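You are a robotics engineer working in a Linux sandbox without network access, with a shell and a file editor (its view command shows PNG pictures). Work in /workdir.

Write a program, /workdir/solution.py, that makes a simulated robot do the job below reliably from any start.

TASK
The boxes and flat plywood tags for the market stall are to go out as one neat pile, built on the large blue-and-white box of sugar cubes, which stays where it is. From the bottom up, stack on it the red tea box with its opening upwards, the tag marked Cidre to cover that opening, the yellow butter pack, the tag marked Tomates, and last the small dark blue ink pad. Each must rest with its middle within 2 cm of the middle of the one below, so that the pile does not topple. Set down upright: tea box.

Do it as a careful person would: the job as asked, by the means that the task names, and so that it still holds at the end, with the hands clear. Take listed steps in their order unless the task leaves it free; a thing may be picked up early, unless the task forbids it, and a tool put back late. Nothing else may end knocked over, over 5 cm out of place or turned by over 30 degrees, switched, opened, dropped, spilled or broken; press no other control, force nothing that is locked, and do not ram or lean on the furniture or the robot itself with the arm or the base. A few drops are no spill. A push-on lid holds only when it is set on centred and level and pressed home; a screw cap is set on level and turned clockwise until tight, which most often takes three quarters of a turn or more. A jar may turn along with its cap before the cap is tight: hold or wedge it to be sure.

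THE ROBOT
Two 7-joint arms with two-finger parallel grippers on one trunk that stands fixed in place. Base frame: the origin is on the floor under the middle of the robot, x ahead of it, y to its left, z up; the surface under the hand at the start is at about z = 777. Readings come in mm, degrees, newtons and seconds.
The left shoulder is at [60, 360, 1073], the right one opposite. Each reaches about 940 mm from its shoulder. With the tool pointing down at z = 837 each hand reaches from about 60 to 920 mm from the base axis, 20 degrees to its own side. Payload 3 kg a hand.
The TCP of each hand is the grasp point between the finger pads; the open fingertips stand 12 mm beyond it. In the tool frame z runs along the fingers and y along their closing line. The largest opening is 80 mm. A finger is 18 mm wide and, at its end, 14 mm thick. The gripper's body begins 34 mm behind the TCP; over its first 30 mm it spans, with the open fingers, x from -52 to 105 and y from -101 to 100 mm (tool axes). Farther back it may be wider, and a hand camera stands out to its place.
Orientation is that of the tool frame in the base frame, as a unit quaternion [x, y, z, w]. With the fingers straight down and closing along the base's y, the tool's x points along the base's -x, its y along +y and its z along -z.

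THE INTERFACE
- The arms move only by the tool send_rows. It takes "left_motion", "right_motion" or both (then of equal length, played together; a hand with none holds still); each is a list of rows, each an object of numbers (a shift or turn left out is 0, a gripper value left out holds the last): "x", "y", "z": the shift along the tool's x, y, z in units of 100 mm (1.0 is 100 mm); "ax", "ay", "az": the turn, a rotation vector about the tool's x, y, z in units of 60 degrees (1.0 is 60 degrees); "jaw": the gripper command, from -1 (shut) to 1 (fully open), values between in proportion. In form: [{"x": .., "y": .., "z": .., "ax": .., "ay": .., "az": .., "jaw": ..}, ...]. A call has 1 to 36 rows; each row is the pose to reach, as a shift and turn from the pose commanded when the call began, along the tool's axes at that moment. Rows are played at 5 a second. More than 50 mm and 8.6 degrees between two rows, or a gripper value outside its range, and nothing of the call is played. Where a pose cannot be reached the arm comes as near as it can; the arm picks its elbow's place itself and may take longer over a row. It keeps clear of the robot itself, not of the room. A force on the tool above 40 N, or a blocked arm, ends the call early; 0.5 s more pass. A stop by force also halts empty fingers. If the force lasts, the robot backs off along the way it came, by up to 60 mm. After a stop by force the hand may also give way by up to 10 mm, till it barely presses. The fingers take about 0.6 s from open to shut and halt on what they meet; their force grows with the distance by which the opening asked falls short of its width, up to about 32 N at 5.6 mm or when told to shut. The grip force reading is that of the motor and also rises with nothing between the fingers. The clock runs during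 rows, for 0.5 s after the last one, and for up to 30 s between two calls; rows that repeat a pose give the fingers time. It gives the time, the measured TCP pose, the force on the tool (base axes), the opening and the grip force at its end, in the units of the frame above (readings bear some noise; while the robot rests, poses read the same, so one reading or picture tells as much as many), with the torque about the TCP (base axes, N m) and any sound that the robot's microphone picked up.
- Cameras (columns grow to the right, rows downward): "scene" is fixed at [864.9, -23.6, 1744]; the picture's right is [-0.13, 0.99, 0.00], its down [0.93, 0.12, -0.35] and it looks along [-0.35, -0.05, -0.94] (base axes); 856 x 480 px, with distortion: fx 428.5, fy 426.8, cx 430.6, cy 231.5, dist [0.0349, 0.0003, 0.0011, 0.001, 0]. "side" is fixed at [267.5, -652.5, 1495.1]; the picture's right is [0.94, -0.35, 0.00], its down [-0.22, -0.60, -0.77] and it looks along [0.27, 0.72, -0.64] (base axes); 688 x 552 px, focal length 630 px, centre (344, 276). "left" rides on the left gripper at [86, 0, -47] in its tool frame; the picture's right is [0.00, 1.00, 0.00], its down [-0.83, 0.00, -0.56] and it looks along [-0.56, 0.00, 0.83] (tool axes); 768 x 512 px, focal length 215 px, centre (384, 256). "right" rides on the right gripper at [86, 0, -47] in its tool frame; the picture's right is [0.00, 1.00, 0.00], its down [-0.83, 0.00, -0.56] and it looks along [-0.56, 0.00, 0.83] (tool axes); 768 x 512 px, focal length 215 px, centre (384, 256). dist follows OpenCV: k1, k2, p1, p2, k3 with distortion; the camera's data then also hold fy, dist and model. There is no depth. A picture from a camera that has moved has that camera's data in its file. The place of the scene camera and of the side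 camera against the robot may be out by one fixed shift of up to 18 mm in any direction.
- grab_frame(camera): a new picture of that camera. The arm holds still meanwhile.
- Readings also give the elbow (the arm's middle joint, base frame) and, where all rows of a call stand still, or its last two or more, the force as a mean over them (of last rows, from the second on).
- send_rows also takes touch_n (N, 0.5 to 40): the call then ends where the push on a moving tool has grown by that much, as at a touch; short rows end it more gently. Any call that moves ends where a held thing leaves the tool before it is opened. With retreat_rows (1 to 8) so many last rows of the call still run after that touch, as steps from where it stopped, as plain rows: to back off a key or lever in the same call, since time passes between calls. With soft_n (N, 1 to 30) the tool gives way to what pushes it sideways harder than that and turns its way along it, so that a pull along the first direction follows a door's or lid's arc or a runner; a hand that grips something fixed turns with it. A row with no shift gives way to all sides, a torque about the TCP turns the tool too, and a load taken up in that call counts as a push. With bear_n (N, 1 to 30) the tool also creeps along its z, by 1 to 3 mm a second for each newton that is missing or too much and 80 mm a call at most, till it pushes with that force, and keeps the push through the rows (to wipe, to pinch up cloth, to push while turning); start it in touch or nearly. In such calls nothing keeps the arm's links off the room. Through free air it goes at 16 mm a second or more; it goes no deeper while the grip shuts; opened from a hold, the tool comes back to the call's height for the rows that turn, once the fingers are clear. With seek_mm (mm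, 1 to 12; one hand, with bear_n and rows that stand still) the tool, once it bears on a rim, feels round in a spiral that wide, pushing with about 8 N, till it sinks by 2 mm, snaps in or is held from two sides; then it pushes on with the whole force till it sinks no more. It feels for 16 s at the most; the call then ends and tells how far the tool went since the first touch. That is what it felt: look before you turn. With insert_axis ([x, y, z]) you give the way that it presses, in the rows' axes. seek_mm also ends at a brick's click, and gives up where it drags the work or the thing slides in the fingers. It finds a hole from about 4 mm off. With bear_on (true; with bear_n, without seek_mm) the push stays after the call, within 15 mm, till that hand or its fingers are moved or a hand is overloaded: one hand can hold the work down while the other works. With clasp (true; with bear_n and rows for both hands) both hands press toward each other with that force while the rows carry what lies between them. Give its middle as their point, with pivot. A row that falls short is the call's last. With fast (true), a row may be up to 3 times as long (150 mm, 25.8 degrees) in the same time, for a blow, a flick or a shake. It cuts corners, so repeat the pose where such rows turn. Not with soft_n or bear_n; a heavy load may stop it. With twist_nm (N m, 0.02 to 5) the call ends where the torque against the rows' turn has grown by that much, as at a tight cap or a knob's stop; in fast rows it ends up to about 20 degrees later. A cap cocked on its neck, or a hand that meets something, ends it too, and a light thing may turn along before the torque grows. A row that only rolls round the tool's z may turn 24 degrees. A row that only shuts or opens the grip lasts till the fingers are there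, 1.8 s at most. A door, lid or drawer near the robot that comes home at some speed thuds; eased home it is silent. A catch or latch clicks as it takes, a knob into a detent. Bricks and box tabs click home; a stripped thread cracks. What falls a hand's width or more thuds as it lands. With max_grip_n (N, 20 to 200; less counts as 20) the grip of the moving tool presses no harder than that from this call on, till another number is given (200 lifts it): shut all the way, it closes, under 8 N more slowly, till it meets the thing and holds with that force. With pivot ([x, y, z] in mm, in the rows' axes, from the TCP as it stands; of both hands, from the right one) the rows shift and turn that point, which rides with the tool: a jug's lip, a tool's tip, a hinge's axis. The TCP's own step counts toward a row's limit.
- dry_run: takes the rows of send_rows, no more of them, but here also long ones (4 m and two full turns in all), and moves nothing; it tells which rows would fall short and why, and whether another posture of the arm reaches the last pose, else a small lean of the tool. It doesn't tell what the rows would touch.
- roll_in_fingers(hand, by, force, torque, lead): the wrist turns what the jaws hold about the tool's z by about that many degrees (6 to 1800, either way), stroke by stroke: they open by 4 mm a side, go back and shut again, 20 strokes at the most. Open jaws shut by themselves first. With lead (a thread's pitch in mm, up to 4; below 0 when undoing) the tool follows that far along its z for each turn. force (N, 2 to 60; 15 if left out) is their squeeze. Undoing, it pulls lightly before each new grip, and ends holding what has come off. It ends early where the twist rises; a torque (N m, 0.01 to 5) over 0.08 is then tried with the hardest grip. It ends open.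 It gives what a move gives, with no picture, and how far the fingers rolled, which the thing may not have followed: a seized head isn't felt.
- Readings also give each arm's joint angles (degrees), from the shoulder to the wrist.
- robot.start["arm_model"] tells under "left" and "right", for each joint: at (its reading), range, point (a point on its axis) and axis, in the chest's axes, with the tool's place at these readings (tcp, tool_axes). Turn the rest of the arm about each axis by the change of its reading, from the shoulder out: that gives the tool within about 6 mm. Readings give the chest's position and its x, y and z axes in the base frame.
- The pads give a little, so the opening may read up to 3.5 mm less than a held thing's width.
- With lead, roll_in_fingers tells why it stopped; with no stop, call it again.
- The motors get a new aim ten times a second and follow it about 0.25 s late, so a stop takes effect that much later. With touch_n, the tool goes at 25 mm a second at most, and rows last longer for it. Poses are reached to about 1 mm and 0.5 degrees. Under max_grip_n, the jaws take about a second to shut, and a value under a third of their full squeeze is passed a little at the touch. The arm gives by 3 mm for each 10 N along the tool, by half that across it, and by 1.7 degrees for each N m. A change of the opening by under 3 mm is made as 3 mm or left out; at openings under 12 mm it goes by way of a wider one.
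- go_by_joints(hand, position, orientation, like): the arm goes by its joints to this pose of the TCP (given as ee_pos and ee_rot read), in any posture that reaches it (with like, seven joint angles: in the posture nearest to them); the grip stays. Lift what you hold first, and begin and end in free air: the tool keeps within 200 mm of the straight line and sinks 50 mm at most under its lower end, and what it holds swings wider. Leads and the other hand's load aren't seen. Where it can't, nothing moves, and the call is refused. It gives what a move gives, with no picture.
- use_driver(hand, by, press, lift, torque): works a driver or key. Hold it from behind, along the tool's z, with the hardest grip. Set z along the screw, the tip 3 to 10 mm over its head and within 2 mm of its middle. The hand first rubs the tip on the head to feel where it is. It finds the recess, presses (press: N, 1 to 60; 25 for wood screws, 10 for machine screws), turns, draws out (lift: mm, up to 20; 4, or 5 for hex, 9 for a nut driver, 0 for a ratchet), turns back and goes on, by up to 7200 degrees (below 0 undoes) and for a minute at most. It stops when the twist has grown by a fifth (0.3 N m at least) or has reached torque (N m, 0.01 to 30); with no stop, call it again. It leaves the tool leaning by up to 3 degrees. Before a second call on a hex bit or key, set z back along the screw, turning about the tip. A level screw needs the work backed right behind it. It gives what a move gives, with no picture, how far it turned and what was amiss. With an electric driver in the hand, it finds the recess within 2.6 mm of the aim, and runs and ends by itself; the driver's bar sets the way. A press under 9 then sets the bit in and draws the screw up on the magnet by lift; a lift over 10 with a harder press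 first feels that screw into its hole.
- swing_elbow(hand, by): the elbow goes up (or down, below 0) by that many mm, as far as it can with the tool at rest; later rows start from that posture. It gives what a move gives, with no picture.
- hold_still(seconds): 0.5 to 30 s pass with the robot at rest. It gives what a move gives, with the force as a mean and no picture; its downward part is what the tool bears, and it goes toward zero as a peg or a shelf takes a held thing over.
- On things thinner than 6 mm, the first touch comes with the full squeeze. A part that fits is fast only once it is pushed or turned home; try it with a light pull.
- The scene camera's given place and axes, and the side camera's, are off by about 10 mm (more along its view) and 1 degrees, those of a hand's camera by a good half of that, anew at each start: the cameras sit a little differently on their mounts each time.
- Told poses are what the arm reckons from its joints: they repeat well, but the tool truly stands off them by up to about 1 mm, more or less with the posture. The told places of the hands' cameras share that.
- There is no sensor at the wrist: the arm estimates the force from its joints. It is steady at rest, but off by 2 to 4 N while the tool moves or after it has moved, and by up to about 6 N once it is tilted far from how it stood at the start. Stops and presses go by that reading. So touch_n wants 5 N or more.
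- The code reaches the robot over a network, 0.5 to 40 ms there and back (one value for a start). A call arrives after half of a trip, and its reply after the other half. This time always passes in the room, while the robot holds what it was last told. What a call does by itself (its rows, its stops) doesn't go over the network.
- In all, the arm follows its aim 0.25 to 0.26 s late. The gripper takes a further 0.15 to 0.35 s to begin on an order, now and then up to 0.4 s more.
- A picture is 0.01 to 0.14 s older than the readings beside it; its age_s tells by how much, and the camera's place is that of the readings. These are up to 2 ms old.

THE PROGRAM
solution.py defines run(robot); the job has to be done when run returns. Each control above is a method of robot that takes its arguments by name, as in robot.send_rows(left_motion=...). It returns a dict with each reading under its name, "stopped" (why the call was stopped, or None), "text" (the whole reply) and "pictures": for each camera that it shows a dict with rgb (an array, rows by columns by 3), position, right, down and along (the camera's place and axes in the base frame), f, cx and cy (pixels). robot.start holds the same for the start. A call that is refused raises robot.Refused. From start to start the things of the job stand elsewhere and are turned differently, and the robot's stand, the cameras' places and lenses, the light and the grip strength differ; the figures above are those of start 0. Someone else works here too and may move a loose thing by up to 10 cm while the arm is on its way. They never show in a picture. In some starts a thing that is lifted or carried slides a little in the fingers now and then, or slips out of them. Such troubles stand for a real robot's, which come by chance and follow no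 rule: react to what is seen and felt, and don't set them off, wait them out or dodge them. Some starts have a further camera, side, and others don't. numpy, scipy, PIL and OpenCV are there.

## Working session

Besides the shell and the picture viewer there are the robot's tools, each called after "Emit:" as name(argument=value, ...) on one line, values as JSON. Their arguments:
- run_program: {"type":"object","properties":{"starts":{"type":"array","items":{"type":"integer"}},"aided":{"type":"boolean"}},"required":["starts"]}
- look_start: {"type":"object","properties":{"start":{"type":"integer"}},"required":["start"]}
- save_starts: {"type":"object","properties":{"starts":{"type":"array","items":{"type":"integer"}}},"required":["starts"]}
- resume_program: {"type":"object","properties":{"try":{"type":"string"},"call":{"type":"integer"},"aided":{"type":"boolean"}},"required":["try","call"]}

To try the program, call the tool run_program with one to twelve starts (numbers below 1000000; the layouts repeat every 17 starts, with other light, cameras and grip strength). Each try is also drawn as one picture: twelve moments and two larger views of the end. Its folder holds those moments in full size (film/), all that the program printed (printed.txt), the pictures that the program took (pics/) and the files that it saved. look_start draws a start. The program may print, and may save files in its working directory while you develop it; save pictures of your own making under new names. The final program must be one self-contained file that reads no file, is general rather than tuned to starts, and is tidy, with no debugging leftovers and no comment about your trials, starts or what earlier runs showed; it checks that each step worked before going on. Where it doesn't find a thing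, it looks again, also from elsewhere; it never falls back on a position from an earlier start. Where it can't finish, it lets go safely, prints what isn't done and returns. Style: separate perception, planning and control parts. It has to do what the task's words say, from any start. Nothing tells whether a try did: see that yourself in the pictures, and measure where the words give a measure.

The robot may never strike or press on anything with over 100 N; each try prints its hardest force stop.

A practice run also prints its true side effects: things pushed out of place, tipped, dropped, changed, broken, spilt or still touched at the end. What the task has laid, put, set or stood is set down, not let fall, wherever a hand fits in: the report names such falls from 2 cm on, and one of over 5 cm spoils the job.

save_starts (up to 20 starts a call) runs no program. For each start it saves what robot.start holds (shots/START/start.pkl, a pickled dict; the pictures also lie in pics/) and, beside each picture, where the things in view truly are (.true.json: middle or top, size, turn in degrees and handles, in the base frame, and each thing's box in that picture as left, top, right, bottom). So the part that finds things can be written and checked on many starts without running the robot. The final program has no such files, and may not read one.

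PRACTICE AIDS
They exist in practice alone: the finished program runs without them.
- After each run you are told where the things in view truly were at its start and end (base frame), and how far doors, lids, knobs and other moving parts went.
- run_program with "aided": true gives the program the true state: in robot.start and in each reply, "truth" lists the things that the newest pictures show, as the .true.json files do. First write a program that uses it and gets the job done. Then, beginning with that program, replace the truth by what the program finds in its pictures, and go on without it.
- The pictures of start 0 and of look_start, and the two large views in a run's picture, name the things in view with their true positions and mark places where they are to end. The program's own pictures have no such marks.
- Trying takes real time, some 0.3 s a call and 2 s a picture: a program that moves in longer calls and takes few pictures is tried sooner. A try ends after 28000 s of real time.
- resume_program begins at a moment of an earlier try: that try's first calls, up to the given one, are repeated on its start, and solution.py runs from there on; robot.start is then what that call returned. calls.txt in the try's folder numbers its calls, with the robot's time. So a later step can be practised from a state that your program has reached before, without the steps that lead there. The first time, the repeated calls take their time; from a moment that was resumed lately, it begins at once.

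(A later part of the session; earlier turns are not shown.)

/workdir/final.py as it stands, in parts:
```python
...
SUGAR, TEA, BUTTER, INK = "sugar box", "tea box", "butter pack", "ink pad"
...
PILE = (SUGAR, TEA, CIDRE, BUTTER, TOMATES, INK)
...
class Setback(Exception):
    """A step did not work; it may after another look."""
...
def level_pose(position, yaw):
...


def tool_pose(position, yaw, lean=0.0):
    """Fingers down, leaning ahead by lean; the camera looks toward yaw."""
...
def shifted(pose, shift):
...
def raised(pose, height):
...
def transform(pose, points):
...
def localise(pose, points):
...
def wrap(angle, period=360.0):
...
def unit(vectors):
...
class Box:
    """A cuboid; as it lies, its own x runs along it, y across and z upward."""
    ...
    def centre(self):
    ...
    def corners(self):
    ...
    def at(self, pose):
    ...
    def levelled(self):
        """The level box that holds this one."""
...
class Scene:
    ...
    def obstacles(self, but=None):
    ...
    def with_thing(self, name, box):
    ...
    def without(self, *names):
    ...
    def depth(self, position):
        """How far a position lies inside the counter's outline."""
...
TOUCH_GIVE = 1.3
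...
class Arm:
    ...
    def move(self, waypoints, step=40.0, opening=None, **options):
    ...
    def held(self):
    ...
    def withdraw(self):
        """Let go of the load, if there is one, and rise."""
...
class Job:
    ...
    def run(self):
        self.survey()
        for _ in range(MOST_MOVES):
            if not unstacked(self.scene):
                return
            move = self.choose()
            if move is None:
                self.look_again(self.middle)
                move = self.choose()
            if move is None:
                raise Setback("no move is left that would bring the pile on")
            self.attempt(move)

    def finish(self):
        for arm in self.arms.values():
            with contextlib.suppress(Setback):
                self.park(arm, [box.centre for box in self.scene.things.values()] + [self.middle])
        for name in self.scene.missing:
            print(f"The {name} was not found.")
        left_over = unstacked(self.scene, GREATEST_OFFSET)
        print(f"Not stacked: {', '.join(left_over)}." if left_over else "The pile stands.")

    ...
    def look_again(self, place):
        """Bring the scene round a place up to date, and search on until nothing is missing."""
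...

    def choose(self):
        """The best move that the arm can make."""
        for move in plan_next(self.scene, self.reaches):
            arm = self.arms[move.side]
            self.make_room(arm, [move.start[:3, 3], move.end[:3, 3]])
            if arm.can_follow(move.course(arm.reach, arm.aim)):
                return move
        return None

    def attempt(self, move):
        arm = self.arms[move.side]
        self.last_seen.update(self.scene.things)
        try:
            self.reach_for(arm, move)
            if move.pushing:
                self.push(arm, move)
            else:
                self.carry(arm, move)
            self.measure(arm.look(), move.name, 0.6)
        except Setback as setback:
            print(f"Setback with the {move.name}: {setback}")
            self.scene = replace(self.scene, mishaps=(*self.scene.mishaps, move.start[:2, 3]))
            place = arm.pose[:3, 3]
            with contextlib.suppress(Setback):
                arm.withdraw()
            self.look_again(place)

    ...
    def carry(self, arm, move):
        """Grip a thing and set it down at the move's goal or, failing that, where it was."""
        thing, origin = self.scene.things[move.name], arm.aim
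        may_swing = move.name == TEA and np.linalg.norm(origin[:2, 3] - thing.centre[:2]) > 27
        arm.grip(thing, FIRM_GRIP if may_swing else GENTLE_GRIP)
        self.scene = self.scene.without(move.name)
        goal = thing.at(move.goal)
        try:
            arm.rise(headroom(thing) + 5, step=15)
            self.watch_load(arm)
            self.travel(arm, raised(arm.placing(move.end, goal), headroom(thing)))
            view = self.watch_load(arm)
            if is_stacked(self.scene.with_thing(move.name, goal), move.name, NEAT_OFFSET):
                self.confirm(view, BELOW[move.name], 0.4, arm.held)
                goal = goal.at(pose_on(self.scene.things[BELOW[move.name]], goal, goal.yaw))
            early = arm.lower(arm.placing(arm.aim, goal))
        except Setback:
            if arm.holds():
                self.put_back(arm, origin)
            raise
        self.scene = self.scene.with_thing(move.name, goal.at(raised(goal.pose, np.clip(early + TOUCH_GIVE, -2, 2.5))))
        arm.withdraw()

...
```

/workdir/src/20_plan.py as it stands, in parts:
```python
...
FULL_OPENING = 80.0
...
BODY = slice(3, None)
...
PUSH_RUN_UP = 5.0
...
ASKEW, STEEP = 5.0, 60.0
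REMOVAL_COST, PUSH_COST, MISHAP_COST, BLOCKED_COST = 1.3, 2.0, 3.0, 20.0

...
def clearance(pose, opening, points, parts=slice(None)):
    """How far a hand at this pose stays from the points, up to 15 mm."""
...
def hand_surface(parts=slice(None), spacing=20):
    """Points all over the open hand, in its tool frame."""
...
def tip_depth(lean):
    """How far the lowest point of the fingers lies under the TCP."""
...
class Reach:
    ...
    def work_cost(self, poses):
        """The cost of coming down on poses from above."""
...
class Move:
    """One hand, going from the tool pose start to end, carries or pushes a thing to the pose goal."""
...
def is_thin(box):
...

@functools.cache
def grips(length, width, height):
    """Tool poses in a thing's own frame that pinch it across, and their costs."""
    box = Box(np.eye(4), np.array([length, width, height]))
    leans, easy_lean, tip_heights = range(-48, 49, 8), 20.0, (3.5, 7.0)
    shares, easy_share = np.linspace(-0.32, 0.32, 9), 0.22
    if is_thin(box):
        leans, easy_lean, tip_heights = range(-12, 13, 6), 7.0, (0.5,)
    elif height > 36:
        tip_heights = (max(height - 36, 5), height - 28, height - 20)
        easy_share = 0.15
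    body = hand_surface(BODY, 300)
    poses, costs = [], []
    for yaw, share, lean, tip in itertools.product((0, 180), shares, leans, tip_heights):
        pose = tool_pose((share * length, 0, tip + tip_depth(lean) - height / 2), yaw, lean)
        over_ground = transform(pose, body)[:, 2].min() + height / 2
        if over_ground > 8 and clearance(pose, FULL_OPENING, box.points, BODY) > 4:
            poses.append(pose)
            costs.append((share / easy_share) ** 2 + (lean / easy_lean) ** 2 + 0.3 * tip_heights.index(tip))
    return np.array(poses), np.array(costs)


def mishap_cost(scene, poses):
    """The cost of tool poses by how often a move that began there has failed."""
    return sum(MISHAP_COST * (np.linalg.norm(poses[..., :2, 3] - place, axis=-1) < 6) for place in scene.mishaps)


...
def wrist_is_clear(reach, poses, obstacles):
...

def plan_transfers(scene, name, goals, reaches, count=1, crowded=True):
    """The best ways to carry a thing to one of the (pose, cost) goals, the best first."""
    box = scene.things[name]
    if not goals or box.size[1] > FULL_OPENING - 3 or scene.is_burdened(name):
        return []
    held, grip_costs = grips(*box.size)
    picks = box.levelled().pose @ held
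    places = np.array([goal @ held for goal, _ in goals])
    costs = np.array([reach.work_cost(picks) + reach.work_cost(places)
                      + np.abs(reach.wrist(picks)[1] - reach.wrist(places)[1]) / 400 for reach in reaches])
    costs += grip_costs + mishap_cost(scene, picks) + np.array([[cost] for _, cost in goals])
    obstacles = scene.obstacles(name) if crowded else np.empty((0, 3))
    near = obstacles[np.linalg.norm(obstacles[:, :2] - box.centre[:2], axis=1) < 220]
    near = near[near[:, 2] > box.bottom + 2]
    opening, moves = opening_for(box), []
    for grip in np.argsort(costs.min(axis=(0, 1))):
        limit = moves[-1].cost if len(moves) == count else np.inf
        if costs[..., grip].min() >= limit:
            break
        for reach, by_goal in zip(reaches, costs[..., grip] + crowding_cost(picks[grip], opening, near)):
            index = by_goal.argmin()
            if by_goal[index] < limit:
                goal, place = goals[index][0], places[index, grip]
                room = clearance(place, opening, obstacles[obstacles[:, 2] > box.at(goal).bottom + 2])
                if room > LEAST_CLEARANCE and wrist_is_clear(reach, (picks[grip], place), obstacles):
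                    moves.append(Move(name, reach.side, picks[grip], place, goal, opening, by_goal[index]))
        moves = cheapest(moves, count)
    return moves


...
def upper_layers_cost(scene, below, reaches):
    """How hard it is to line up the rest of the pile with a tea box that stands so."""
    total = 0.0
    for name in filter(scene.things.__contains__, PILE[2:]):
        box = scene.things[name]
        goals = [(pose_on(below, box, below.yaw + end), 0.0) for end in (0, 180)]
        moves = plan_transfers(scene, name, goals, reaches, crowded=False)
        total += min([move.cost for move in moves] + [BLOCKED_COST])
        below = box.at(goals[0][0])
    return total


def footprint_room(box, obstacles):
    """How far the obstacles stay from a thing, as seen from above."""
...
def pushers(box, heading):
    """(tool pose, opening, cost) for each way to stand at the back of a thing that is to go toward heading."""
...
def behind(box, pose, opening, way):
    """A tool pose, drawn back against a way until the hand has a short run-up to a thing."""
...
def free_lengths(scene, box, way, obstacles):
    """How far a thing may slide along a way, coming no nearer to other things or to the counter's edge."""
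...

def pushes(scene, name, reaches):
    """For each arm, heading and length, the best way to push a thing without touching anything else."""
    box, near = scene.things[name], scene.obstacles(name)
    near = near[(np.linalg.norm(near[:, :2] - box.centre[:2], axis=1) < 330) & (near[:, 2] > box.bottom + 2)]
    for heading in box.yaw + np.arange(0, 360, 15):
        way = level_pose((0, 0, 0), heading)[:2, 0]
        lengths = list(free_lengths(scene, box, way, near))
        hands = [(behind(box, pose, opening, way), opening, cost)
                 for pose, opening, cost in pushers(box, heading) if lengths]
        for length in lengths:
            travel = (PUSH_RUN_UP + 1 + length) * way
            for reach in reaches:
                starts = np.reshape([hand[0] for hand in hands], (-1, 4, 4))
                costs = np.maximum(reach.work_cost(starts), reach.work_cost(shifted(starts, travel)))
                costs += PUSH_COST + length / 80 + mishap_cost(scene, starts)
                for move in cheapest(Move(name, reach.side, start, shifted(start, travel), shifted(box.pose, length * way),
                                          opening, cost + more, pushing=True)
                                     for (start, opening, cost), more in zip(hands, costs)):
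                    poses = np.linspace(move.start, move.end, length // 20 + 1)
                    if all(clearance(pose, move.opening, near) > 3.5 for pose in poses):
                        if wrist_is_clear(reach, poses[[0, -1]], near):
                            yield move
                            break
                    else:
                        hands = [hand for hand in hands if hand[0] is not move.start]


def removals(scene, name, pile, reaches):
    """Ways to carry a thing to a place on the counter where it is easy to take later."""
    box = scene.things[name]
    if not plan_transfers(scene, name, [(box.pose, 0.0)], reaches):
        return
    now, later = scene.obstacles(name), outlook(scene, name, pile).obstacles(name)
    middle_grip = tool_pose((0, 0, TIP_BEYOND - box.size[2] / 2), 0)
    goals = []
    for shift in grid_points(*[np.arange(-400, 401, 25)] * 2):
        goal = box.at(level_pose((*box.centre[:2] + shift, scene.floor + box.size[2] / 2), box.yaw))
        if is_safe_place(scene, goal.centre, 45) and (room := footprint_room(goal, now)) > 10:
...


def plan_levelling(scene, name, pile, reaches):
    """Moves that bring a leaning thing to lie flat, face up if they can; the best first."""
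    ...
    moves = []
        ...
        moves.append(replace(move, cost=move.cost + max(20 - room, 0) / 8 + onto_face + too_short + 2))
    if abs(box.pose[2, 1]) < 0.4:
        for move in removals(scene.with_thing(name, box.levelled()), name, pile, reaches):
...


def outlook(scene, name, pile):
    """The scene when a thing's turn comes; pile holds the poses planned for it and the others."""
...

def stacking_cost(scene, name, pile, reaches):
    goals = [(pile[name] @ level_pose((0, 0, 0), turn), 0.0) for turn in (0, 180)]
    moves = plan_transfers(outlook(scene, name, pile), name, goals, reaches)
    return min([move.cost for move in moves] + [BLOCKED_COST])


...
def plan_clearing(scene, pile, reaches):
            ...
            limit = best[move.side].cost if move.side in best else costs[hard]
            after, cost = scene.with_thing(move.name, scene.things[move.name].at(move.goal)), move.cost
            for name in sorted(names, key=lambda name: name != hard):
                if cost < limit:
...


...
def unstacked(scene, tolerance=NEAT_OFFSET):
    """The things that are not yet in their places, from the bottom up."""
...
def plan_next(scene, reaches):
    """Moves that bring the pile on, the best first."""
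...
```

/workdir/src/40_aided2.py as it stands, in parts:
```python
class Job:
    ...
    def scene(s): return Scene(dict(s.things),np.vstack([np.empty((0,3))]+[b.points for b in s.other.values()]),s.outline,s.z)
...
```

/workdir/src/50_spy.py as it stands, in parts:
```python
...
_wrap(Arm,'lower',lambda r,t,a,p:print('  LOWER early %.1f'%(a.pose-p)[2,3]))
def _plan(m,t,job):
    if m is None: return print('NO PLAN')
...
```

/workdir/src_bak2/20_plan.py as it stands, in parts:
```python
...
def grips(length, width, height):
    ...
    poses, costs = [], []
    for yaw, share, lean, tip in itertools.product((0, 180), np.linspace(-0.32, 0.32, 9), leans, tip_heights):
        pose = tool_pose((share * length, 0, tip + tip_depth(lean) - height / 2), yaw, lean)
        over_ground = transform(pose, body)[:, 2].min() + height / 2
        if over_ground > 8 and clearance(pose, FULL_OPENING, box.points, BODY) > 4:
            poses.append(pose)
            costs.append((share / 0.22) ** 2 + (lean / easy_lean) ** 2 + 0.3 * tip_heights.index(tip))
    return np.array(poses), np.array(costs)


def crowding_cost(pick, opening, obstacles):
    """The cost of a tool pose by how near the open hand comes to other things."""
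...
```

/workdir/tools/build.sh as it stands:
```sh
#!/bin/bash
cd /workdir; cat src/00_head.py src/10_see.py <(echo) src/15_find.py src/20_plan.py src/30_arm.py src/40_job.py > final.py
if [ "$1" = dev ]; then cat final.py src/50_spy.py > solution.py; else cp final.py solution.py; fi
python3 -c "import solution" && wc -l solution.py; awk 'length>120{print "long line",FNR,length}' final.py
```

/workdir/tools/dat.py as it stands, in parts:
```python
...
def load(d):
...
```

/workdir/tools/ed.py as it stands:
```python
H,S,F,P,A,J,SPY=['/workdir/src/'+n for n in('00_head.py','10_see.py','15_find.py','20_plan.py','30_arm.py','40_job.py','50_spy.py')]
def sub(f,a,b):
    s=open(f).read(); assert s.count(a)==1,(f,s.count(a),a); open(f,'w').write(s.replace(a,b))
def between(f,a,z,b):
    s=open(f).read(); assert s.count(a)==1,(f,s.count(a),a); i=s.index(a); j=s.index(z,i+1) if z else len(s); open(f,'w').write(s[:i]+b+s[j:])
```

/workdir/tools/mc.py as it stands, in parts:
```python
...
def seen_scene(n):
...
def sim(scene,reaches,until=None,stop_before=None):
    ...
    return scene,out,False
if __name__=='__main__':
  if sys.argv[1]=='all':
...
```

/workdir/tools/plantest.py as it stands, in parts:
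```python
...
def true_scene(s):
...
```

```bash
cd /workdir && grep -A14 "PLAN #154" runs/009_start21/printed.txt | cut -c1-170; python3 - <<'E'
exec(open('tools/ed.py').read())
between(P,"def pushes(scene","def removals(",'''def pushes_toward(scene, name, heading, reaches, obstacles):
    """For each arm and length, the best way to push a thing toward heading without touching anything else."""
    box, way = scene.things[name], level_pose((0, 0, 0), heading)[:2, 0]
    lengths = list(free_lengths(scene, box, way, obstacles))
    best = {}
    for pose, opening, hand_cost in sorted(pushers(box, heading), key=lambda hand: hand[2]) if lengths else ():
        start = behind(box, pose, opening, way)
        for length in range(0, lengths[-1] + 1, 20):
            end = shifted(start, (length + PUSH_RUN_UP + 1) * way) if length else start
            if clearance(end, opening, obstacles) < 3.5:
                break
            for reach in reaches if length in lengths else ():
                cost = PUSH_COST + hand_cost + length / 80 + mishap_cost(scene, start)
                limit = best[reach.side, length].cost if (reach.side, length) in best else np.inf
                if cost < limit and (cost := cost + reach.work_cost(np.array([start, end])).max()) < limit:
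                    if wrist_is_clear(reach, (start, end), obstacles):
                        goal = shifted(box.pose, length * way)
                        best[reach.side, length] = Move(name, reach.side, start, end, goal, opening, cost, True)
    return best.values()


def pushes(scene, name, reaches):
    """Ways to push a thing along the counter."""
    box, near = scene.things[name], scene.obstacles(name)
    near = near[(np.linalg.norm(near[:, :2] - box.centre[:2], axis=1) < 330) & (near[:, 2] > box.bottom + 2)]
    for heading in box.yaw + np.arange(0, 360, 15):
        yield from pushes_toward(scene, name, heading, reaches, near)


''')
sub(P,'''    moves = plan_transfers(outlook(scene, name, pile), name, goals, reaches)
    return min([move.cost for move in moves] + [BLOCKED_COST])
''','''    later = outlook(scene, name, pile)
    moves = plan_transfers(later, name, goals, reaches)
    return min(moves[0].cost, BLOCKED_COST) if moves else BLOCKED_COST + confinement(later, name, reaches)
''')
sub(P,'''def stacking_cost(''','''def confinement(scene, name, reaches):
    """A cost that falls as a thing gets clear of the others and nearer to an arm."""
    box = scene.things[name]
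    distance = min(np.linalg.norm(box.centre[:2] - reach.shoulder[:2]) for reach in reaches)
    return max(50 - footprint_room(box, scene.obstacles(name)), 0) / 2 + max(distance - 720, 0) / 3


def stacking_cost(''')
E
tools/build.sh dev; (time timeout 550 python3 tools/mc.py lean 0 > /tmp/lean.txt 2>&1 & timeout 550 python3 tools/mc.py flat 0 > /tmp/flat.txt 2>&1; wait); cat /tmp/lean.txt /tmp/flat.txt
```

```text
PLAN #154 tea box REMOVE left cost 5.0 grip [-44.  -0.  25.] [ 6. 32.] [ 6. 32.] by [ -75. -125.    0.] 80 0.8s
   #155 t=267.8 l n=16 [588.6, 1029.9, 912.9] F=[-1.1, -0.4, -0.7] w=80.0  
  TRACK #156 tea box 1 sup 0.81 ov 0.79 merit 1.36 gap 9.1 0.9 at [ 629. 1027.  823.] yaw 6 tilt 0 err [-1.1  1.5 -2.1] 0.5 ttilt 0
Setback with the tea box: the tea box does not show where it should be
   #157 t=269.3 l n=4 [588.5, 1030.9, 978.1] F=[-0.9, 1.2, 0.6] w=80.0  
   #159 t=271.2 l n=7 [507.2, 924.2, 1075.9] F=[0.6, -0.1, 1.0] w=80.0  
   #162 t=273.7 l n=9 [477.2, 986.5, 1014.8] F=[1.7, 0.6, 1.0] w=80.0  
   #165 t=276.1 l n=9 [479.4, 893.1, 985.0] F=[1.8, 2.3, -0.1] w=80.0  
   #168 t=278.7 l n=9 [570.6, 912.0, 1014.7] F=[0.8, 1.3, -0.2] w=80.0  
   #171 t=281.1 l n=9 [523.8, 949.6, 974.8] F=[0.7, 0.8, 0.1] w=80.0  
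  TRACK #172 tea box 5 sup 0.72 ov 0.73 merit 1.23 gap 7.9 1.0 at [ 630. 1028.  823.] yaw 5 tilt 0 err [ 0.4  2.2 -2.1] 0.4 ttilt 0
PLAN #173 tea box REMOVE left cost 4.5 grip [-33.   0.  25.] [ 5. 32.] [ 5. 32.] by [ -50. -125.    0.] 80 0.6s
   #174 t=284.1 l n=7 [595.5, 1025.9, 912.0] F=[-0.4, 0.8, -0.9] w=80.0  
  TRACK #175 tea box 1 sup 0.81 ov 0.81 merit 1.38 gap 2.2 0.7 at [ 628. 1027.  823.] yaw 5 tilt 0 err [-1.4  1.  -2.1] -0.3 ttilt 0
   #176 t=284.9 l n=1 [596.4, 1023.6, 904.0] F=[-0.6, 1.5, -0.5] w=80.0  
1837 solution.py
51 tag Tomates [ 60. -81.  -2.] 0 43 depth 235 dist [754, 765] Tom/push80:l c7 g154 l-12 | NOPLAN
24 tag Tomates [ 48. -60.  19.] 90 67 depth 306 dist [742, 740] Tom/push60:l c9 g9 l24 10s | NOPLAN
28 tag Cidre [48. 78.  0.] 0 48 depth 132 dist [567, 790] Cid/push20:l c8 g-106 l0 | but/move141:l c45 g8 l0 10s | Cid/push80:l c7 g68 l-36 | Cid:l c1 g-23 l0
16 tag Tomates [83. 82. -4.] 0 39 depth 311 dist [801, 880] Tom/push80:l c6 g68 l12 4s | Tom/push20:l c65 g68 l24 | NOPLAN
29 32
30 ink pad [-17. -95. -19.] 4 0 depth 225 dist [586, 981] ink/push60:l c39 g63 l12 | NOPLAN
30 31
real	6m3.549s
user	6m1.878s
sys	0m0.140s
```

```bash
cd /workdir && cat > tools/showfail.py <<'E'
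import sys; args=sys.argv[1:]
exec(open('/workdir/tools/mc.py').read().split("if __name__")[0])
ims=[]
for f in args:
    s,name,T=pickle.load(open(f'/tmp/fail_{f}.pkl','rb')); sc,R=seen_scene(s); sc=replace(sc,things={k:Box(*v) for k,v in T.items()})
    im=np.full((400,400,3),255,np.uint8); c=sc.things[name].centre[:2]; p=lambda q:np.int32(200-(q[...,:2]-c)[...,::-1]*.8)
    for q in sc.clutter: cv2.circle(im,tuple(p(q)),1,(0,int(max(0,200-3*(q[2]-sc.floor))),255),-1)
    cv2.polylines(im,[p(sc.outline)],True,(0,200,0))
    for k,b in sc.things.items(): cv2.polylines(im,[p(b.corners[[0,2,6,4]])],True,(255,0,0) if k==name else (0,0,0)); cv2.putText(im,k[-7:],tuple(p(b.centre)),0,.35,(0,0,0))
    for r in R: cv2.circle(im,tuple(p(r.shoulder)),int(790*.8),(200,200,200))
    cv2.putText(im,f,(4,14),0,.5,(0,0,0)); im[:,0]=0; ims.append(im)
cv2.imwrite('viz/a.png',np.hstack(ims))
E
python3 tools/showfail.py lean_51_tes lean_24_tes lean_16_tes flat_30_pad
```

```text
(no output)
```

View /workdir/viz/a.png

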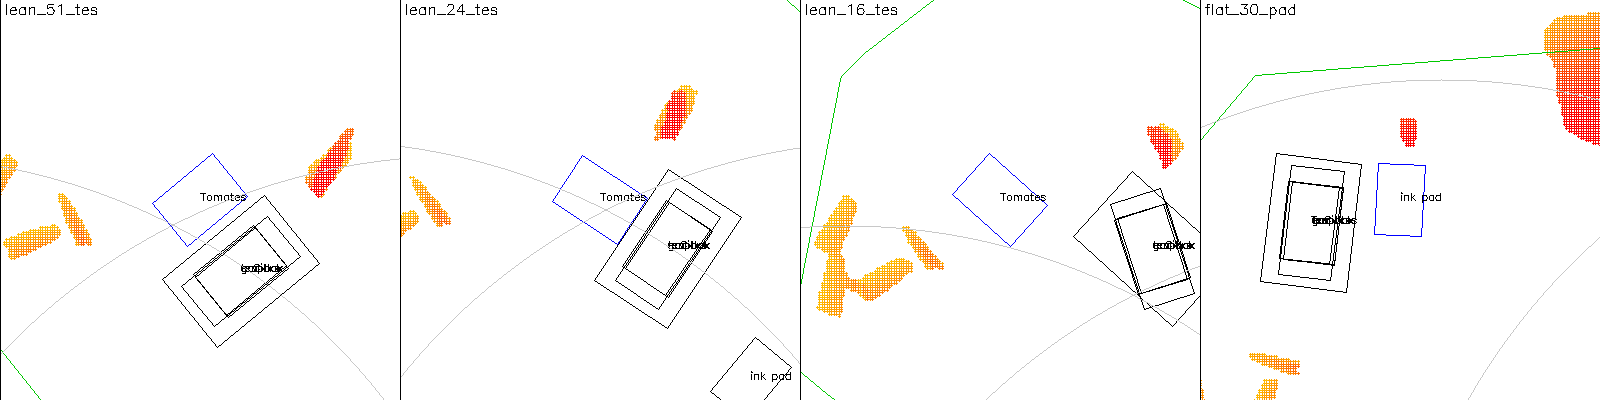

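```bash
cd /workdir && python3 - <<'E'
exec(open('tools/ed.py').read())
between(P,"def confinement(","def stacking_cost(","")
between(P,"def plan_levelling(","    if abs(box.pose[2, 1]) < 0.4",'''def confinement(scene, name, reaches):
    """A cost that falls as a thing gets clear of the others and nearer to an arm."""
    box = scene.things[name].levelled()
    distance = min(np.linalg.norm(box.centre[:2] - reach.shoulder[:2]) for reach in reaches)
    return max(50 - footprint_room(box, scene.obstacles(name)), 0) / 2 + max(distance - 700, 0) / 2


def outcome(scene, move):
    return scene.with_thing(move.name, scene.things[move.name].at(move.goal))


def plan_levelling(scene, name, pile, reaches):
    """Moves that bring a leaning thing to lie flat, face up if they can; the best first."""
    box, moves = scene.things[name], []
    for move in pushes(scene, name, reaches):
        way = move.goal[:3, 3] - box.centre
        face_down, too_short = 1 + unit(way) @ box.pose[:3, 2], max(60 - np.linalg.norm(way), 0) / 40
        moves.append(replace(move, cost=move.cost + face_down + too_short
                             + confinement(outcome(scene, move), name, reaches) / 4))
''')
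sub(P,"            after, cost = scene.with_thing(move.name, scene.things[move.name].at(move.goal)), move.cost\n","            after, cost = outcome(scene, move), move.cost\n")
E
tools/build.sh dev; (timeout 570 python3 tools/mc.py lean 0 > /tmp/lean.txt 2>&1 & timeout 570 python3 tools/mc.py all > /tmp/all.txt 2>&1; wait); cat /tmp/lean.txt;  sed 's/ | [A-Za-z]*:[lr] c[012]\( g-\?[0-9]*\)\?\( l-\?[0-9]*\)\?\b//g' /tmp/all.txt
```

```text
1840 solution.py
51 tag Tomates [ 60. -81.  -2.] 0 43 depth 235 dist [754, 765] Tom/push20:l c20 g104 l0 4s | NOPLAN
28 tag Cidre [48. 78.  0.] 0 48 depth 132 dist [567, 790] Cid/push20:l c11 g-106 l0 | but/move141:l c45 g8 l0 11s | Cid/push80:l c7 g68 l-36 | Cid:l c1 g-23 l0
31 32
0 0 tea:l c4 g11 l24
0 51 tea:l c4 g11 l24
1 1 ink/push20:r c4 l12 6s | tea:l c8 l-8
1 52 ink/push20:r c4 l12 6s | tea:l c8 g11 l16
2 53 tea:r c2
3 20 ink/push80:l c5 g63 7s
3 37 ink/push60:l c5 g63 7s
3 54 ink/push80:l c5 g63 7s
4 21 NOPLAN
4 55 tea/move158:l c5 g-33 l32 | tea:l c4
5 22 Cid/push60:l c3 g-62 8s | tea/move266:l c5 g22 l32
5 39 Tom/push60:l c3 g-63 | tea/move283:l c5 g22 l32
5 56 Cid/push60:l c3 g-63 7s | tea/move266:l c5 g22 l32
6 6 ink/push40:l c4 g58 10s | but/move79:r c4 g16 l8 13s | tea:l c13 g11 l24
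6 23 ink/move35:l c4 l8 10s | but/move71:r c3 g16 l8 6s | tea:l c13 g11 l24
6 57 ink/push40:l c4 g58 10s | but/move79:r c4 g24 l8 12s | tea:l c13 g11 l24
7 24 ink/move56:l c3 g21 l16 5s | tea:l c5 g11 l16
8 25 tea:r c3 l8
8 59 tea:r c3 l8
9 26 but/move50:l c2 5s
10 27 Tom/move56:l c2
11 28 tea:l c2 l8
12 29 Tom/push120:r c4 g-61 l-12 8s | but/move103:l c2 6s | ink/move269:r c3 g7 l-16
12 46 Tom/push140:r c4 g-60 l-12 9s | but/move326:l c2 7s | ink/move293:r c4 l-16 5s
13 30 tea:l c3
16 16 tea:l c26 g33 l32 9s | Cid:r c5 g31 l6 9s 6s | Tom:r c6 g23 l12 7s
```

```bash
cd /workdir && cat > /tmp/a.py <<'E'
exec(open('/workdir/tools/mc.py').read().split("if __name__")[0])
sc,R=seen_scene(21); print({k:b.centre.round() for k,b in sc.things.items()})
sc,R=seen_scene(55)
for d in (0,10,20,30,40):
    s=sc.with_thing(TEA,sc.things[TEA].at(shifted(sc.things[TEA].pose,(d*.7,d*.7)))); print(d,sim(s,R,until=TEA)[1])
sc,R=seen_scene(16)
for d in (0,10,20,30):
    s=sc.with_thing(SUGAR,sc.things[SUGAR].at(shifted(sc.things[SUGAR].pose,(d,0)))); print(d,sim(s,R)[1])
E
python3 /tmp/a.py
```

```text
{'sugar box': array([575., 597., 812.]), 'butter pack': array([474., 386., 805.]), 'ink pad': array([346., 382., 792.]), 'tag Tomates': array([376., 652., 787.]), 'tag Cidre': array([342., 479., 787.])}
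0 ['tea/move158:l c5 g-33 l32', 'tea:l c4 g0 l0']
10 ['tea/move146:l c6 g-33 l40', 'tea:l c4 g0 l0']
20 ['tea/move146:l c7 g-33 l48', 'tea:l c4 g0 l0']
30 ['NOPLAN']
40 ['NOPLAN']
0 ['tea:l c26 g33 l32 9s', 'Cid:r c5 g31 l6 8s', 'but:r c2 g8 l16 6s', 'Tom:r c6 g23 l12 7s', 'ink:r c2 g7 l24']
10 ['tea:l c29 g33 l32 10s', 'Cid:r c6 g23 l12 9s', 'but:r c2 g8 l16 7s', 'Tom:r c7 g31 l12 8s', 'ink:r c2 g7 l24']
20 ['tea:l c44 g22 l40 19s', 'Cid:r c7 g31 l12 19s', 'but:r c3 g8 l24 16s', 'NOPLAN']
30 ['tea:l c59 g22 l40 18s', 'NOPLAN']
```

```bash
cd /workdir && cat > /tmp/a.py <<'E'
exec(open('/workdir/tools/mc.py').read().split("if __name__")[0])
for s in range(17):
    sc,R=true_scene(s); su=sc.things[SUGAR]
    y=np.median([wrap(sc.things[n].yaw,180) for n in PILE[1:]]); fr=level_pose((0,0,0),y)
    print(s,'yaw %4.0f'%y,'sug %4.0f'%wrap(su.yaw-y,180),[round(min(np.linalg.norm(sc.things[n].centre[:2]-r.shoulder[:2]) for r in R)) for n in PILE],' '.join('%4.0f,%4.0f'%tuple(localise(fr,sc.things[n].centre)[:2]) for n in PILE))
E
python3 /tmp/a.py
```

```text
0 yaw  -49 sug   -1 [699, 862, 485, 685, 604, 422]  525, 474  540, 664  291, 294  702, 372  293, 578  344, 230
1 yaw   -5 sug   87 [305, 740, 356, 694, 588, 420]  290, 520  716, 637  352, 214  719, 429  514, 694  380, 134
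2 yaw  -44 sug  -12 [654, 760, 449, 433, 627, 356]  591, 366  524, 510  415, 216  547, 133  370, 549  369, 131
3 yaw  -47 sug  -65 [473, 785, 493, 577, 623, 328]  475, 239  620, 517  329, 291  724, 194  414, 411  478,  76
4 yaw    5 sug  -79 [566, 877, 308, 415, 431, 287]  624, 545  717, 967  384, 447  506, 343  432, 617  378, 350
5 yaw  -46 sug   31 [717, 891, 535, 422, 576, 467]  519, 476  619, 625  330, 327  527, 149  347, 406  417, 245
6 yaw  -42 sug  -88 [777, 721, 623, 638, 634, 562]  648, 460  469, 585  425, 380  598, 328  414, 477  436, 314
7 yaw  -40 sug    6 [712, 851, 635, 649, 514, 564]  598, 398  596, 651  401, 556  699, 256  287, 516  526, 269
8 yaw  -45 sug   86 [576, 790, 624, 448, 539, 355]  574, 293  717, 457  395, 443  654,  59  431, 310  283, 143
9 yaw   -4 sug   48 [599, 702, 351, 611, 410, 413]  634, 363  651, 700  386, 359  623, 196  422, 499  430, 245
10 yaw   -3 sug  -45 [435, 732, 325, 635, 552, 556]  464, 464  703, 675  330, 214  674, 320  500, 670  583, 241
11 yaw   -5 sug    8 [589, 765, 360, 529, 315, 432]  617, 344  660, 795  370, 249  528, 191  343, 387  414, 169
12 yaw    6 sug  -13 [477, 691, 253, 529, 305, 196]  573, 312  657, 757  293, 191  595, 172  384, 455  276, 272
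13 yaw   -1 sug   -6 [626, 699, 310, 618, 399, 309]  656, 533  680, 670  363, 377  652, 205  441, 459  291, 163
14 yaw  -38 sug    8 [662, 820, 473, 646, 620, 495]  651, 294  591, 614  434, 197  754, 180  443, 372  602, 120
15 yaw   -3 sug  -83 [547, 702, 368, 455, 318, 491]  548, 566  644, 723  403, 297  493, 418  300, 547  474, 131
16 yaw  -38 sug   86 [830, 902, 594, 581, 502, 464]  658, 486  664, 654  407, 442  706, 136  327, 317  554, 119
```

```bash
cd /workdir && python3 - <<'E'
exec(open('tools/ed.py').read())
sub(P,'''def plan_transfers(scene, name, goals, reaches, count=1, crowded=True):
    """The best ways to carry a thing to one of the (pose, cost) goals, the best first."""''','''def plan_transfers(scene, name, goals, reaches, count=1, prepared=False):
    """The best ways to carry a thing to one of the (pose, cost) goals, the best first.

    With prepared, it is taken that other moves can first free the thing or bring it within reach.
    """''')
sub(P,'''    costs = np.array([reach.work_cost(picks) + reach.work_cost(places)
''','''    costs = np.array([np.minimum(reach.work_cost(picks), RELAY_COST if prepared else np.inf) + reach.work_cost(places)
''')
sub(P,"scene.obstacles(name) if crowded else np.empty((0, 3))","np.empty((0, 3)) if prepared else scene.obstacles(name)")
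s=open(P).read().replace("crowded=False","prepared=True"); open(P,'w').write(s)
sub(P,"REMOVAL_COST, PUSH_COST, MISHAP_COST, BLOCKED_COST = 1.3, 2.0, 3.0, 20.0","REMOVAL_COST, PUSH_COST, MISHAP_COST, RELAY_COST, BLOCKED_COST = 1.3, 2.0, 3.0, 6.0, 20.0")
between(P,"    for yaw, share, lean, tip in itertools","    return np.array(poses), np.array(costs)",'''    for yaw, share, lean, tip in itertools.product((0, 180), np.linspace(-0.32, 0.32, 9), leans, tip_heights):
        # At the limit of its reach the hand may come in askew; the fingers then turn the thing.
        for skew in (0, 14, -14) if abs(lean) > 30 and width < 69 else (0,):
            pose = tool_pose((share * length, 0, tip + tip_depth(lean) - height / 2), yaw + skew, lean)
            over_ground = transform(pose, body)[:, 2].min() + height / 2
            if over_ground > 8 and clearance(pose, FULL_OPENING, box.points, BODY) > 4:
                poses.append(pose)
                costs.append((share / easy_share) ** 2 + (lean / easy_lean) ** 2 + (skew / 7) ** 2
                             + 0.3 * tip_heights.index(tip))
''')
sub(P,'''    leans, easy_lean, tip_heights = range(-48, 49, 8), 20.0, (3.5, 7.0)
    shares, easy_share = np.linspace(-0.32, 0.32, 9), 0.22
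''','''    leans, easy_lean, easy_share, tip_heights = range(-48, 49, 8), 20.0, 0.22, (3.5, 7.0)
''')
sub(P,'''        tip_heights = (max(height - 36, 5), height - 28, height - 20)
        easy_share = 0.15
''','''        easy_share, tip_heights = 0.15, (max(height - 36, 5), height - 28, height - 20)
''')
between(J,"        self.scene = self.scene.with_thing(move.name, goal.at(raised(","        arm.withdraw()",'''        resting = raised(level_pose(goal.centre, arm.held.yaw), np.clip(early + TOUCH_GIVE, -2, 2.5))
        self.scene = self.scene.with_thing(move.name, thing.at(resting))
''')
s=open('/workdir/tools/mc.py').read()
s=s.replace("  else:\n    rng","""  elif sys.argv[1]=='new':
    rng=np.random.default_rng(int(sys.argv[2])); TS=[true_scene(s)[0] for s in range(17)]; ok=tot=0
    fr=lambda sc:level_pose((0,0,0),np.median([wrap(sc.things[n].yaw,180) for n in PILE[1:]]))
    for it in range(int(sys.argv[3])):
        s=ONE[rng.integers(len(ONE))]; sc,R=seen_scene(s); F=fr(sc); T=sc.things; sc=sc.without(*PILE)
        for n in PILE:
            for _ in range(999):
                o=TS[rng.integers(17)]; c=transform(F,localise(fr(o),o.things[n].centre))[:2]+rng.normal(size=2)*30
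                g=T[n].at(level_pose((*c,T[n].centre[2]),T[n].yaw if n!=SUGAR else rng.uniform(0,180)))
                if footprint_room(g,sc.obstacles())>10 and sc.depth(g.centre)>40 and 190<min(np.linalg.norm(c-r.shoulder[:2]) for r in R)<903: break
            sc=sc.with_thing(n,g)
        _,out,good=sim(sc,R); ok+=good; tot+=1
        if not good: pickle.dump((s,unstacked(_)[0],{k:(b.pose,b.size) for k,b in _.things.items()}),open(f'/tmp/fail_new_{sys.argv[2]}_{it}.pkl','wb'))
        if not good or len(out)>8: print(it,s,[round(min(np.linalg.norm(sc.things[n].centre[:2]-r.shoulder[:2]) for r in R)) for n in PILE],' | '.join(out),flush=True)
    print(ok,tot)
  else:
    rng""")
open('/workdir/tools/mc.py','w').write(s)
E
tools/build.sh dev; cat > /tmp/a.py <<'E'
exec(open('/workdir/tools/mc.py').read().split("if __name__")[0])
sc,R=seen_scene(55)
for d in (20,30,40,50):
    s=sc.with_thing(TEA,sc.things[TEA].at(shifted(sc.things[TEA].pose,(d*.7,d*.7)))); print(d,sim(s,R,until=TEA)[1])
print(sim(*seen_scene(57))[1])
sc,R=seen_scene(16)
for d in (0,20,40):
    s=sc.with_thing(SUGAR,sc.things[SUGAR].at(shifted(sc.things[SUGAR].pose,(d,0)))); print(d,sim(s,R)[1])
E
(timeout 570 python3 tools/mc.py new 1 25 > /tmp/new1.txt 2>&1 & python3 /tmp/a.py;  timeout 350 python3 tools/mc.py new 2 14; wait); cat /tmp/new1.txt
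```

```text
1845 solution.py
20 ['tea/move146:l c7 g-33 l48', 'tea:l c4 g0 l0']
30 ['tea/move146:l c9 g-44 l40', 'tea:l c4 g0 l8']
40 ['tea/move180:l c10 g-44 l48', 'tea:l c4 g0 l0']
50 ['NOPLAN']
['ink/push40:l c4 g58 l0 8s', 'tea:l c13 g11 l24 11s', 'but/move79:r c6 g24 l-40 15s', 'Cid:r c1 g16 l0', 'but:r c1 g0 l8', 'Tom:r c2 g8 l6', 'ink:r c1 g7 l8']
0 ['tea:l c26 g33 l32 9s', 'Cid:r c5 g31 l6 8s', 'but:r c2 g8 l16 6s', 'Tom:r c6 g23 l12 6s', 'ink:r c2 g7 l24']
20 ['tea:l c44 g22 l40 17s', 'Cid:r c7 g31 l12 18s', 'but:r c3 g8 l24 15s', 'NOPLAN']
40 ['tea/move226:l c10 g33 l32', 'tea:r c55 g11 l24 22s', 'NOPLAN']
9 55 [376, 675, 372, 682, 501, 323] Cid/push60:l c8 g-67 l-12 | ink/push100:r c13 g-64 l24 4s | ink/push80:l c5 g-64 l-12 5s | Cid/move71:l c3 g23 l0 | tea:l c1 g0 l0 | Cid:l c0 g0 l0 | but:l c0 g0 l0 | Tom:l c0 g0 l0 | ink:l c0 g0 l-8
13 53 [648, 852, 588, 609, 623, 526] tea:l c6 g11 l24 | Cid:r c1 g16 l0 | NOPLAN
13 14
25 25
```

```bash
cd /workdir && python3 - <<'E'
exec(open('tools/ed.py').read())
between(P,"@functools.cache\ndef grips","def mishap_cost",'''@functools.cache
def grips(length, width, height):
    """Tool poses, in a thing's own frame, to pinch it across and to let it go, and their costs.

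    At the limit of its reach the hand may come in askew, so that the fingers turn the
    thing, or lean farther to set a tag down than it can to pick it up.
    """
    box = Box(np.eye(4), np.array([length, width, height]))
    leans, most_lean, easy_lean, easy_share, tip_heights = range(-48, 49, 8), 48, 20.0, 0.22, (3.5, 7.0)
    if is_thin(box):
        leans, most_lean, easy_lean, tip_heights = (-28, -20, -12, -6, 0, 6, 12, 20, 28), 12, 7.0, (0.5,)
    elif height > 36:
        easy_share, tip_heights = 0.15, (max(height - 36, 5), height - 28, height - 20)
    body, rows = hand_surface(BODY, 300), []
    for yaw, share, lean, tip in itertools.product((0, 180), np.linspace(-0.32, 0.32, 9), leans, tip_heights):
        for skew in (0, 14, -14) if abs(lean) > 30 and width < 69 else (0,):
            pick, release = (tool_pose((share * length, 0, tip + tip_depth(angle) - height / 2), yaw + skew, angle)
                             for angle in (np.clip(lean, -most_lean, most_lean), lean))
            over_ground = transform(pick, body)[:, 2].min() + height / 2
            if over_ground > 8 and clearance(release, FULL_OPENING, box.points, BODY) > 4:
                cost = (share / easy_share) ** 2 + (lean / easy_lean) ** 2 + (skew / 7) ** 2
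                rows.append((pick, release, cost + 0.3 * tip_heights.index(tip)))
    return [np.array(column) for column in zip(*rows)]


''')
sub(P,"    held, grip_costs = grips(*box.size)\n    picks = box.levelled().pose @ held\n    places = np.array([goal @ held for goal, _ in goals])\n","    picks, releases, grip_costs = grips(*box.size)\n    picks, places = box.levelled().pose @ picks, np.array([goal @ releases for goal, _ in goals])\n")
E
tools/build.sh dev; cat > /tmp/a.py <<'E'
exec(open('/workdir/tools/mc.py').read().split("if __name__")[0])
sc,R=seen_scene(16)
for d in (0,20,40,60):
    s=sc.with_thing(SUGAR,sc.things[SUGAR].at(shifted(sc.things[SUGAR].pose,(d,0)))); print(d,sim(s,R)[1])
E
python3 /tmp/a.py; python3 tools/showfail.py new_2_13
```

```text
1846 solution.py
0 ['tea:l c26 g33 l32 10s', 'Cid:r c5 g31 l6 9s', 'but:r c2 g8 l16 7s', 'Tom:r c6 g23 l12 7s', 'ink:r c2 g7 l24']
20 ['tea:l c34 g22 l40 19s', 'Cid:r c7 g31 l12 19s', 'but:r c3 g8 l24 15s', 'Tom:r c10 g16 l12 11s', 'ink:r c3 g7 l24 4s']
40 ['tea:l c43 g33 l40 17s', 'Cid:r c11 g23 l12 17s', 'but:r c4 g8 l24 15s', 'Tom:r c12 g31 l12 12s', 'ink:r c4 g14 l24 5s']
60 ['tea:l c63 g22 l40 20s', 'Cid:r c19 g23 l12 19s', 'but:r c6 g8 l-32 16s', 'Tom:r c19 g31 l12 12s', 'ink:r c6 g14 l-32 6s']
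```

View /workdir/viz/a.png

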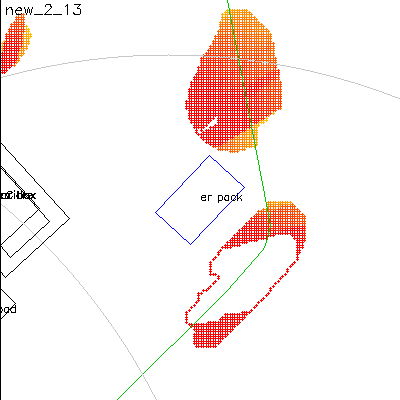

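```bash
cd /workdir && python3 - <<'E'
exec(open('tools/ed.py').read())
between(J,"            move = self.choose()\n            if move is None:\n                self.look_again","    def finish(",'''            self.attempt(self.choose(self.scene) or self.way_out())

''')
sub(J,'''    def choose(self):
        """The best move that the arm can make."""
        for move in plan_next(self.scene, self.reaches):''','''    def choose(self, scene):
        """The best move in a scene that the arm can make, or None."""
        for move in plan_next(scene, self.reaches):''')
sub(J,"    def attempt(self",'''    def way_out(self):
        """A move found by a fresh look or, at last, by leaving it to the hand to feel whether tall clutter is there."""
        next_thing = self.scene.things.get(unstacked(self.scene)[0])
        self.look_again(self.middle if next_thing is None else next_thing.centre)
        low = self.scene.clutter[self.scene.clutter[:, 2] < self.scene.floor + 25]
        move = self.choose(self.scene) or self.choose(replace(self.scene, clutter=low))
        if move is None:
            raise Setback("no move is left that would bring the pile on")
        return move

    def attempt(self''')
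sub(SPY,"def _plan(m,t,job):","def _plan(m,t,job,_):")
E
tools/build.sh dev
```

```text
1850 solution.py
```

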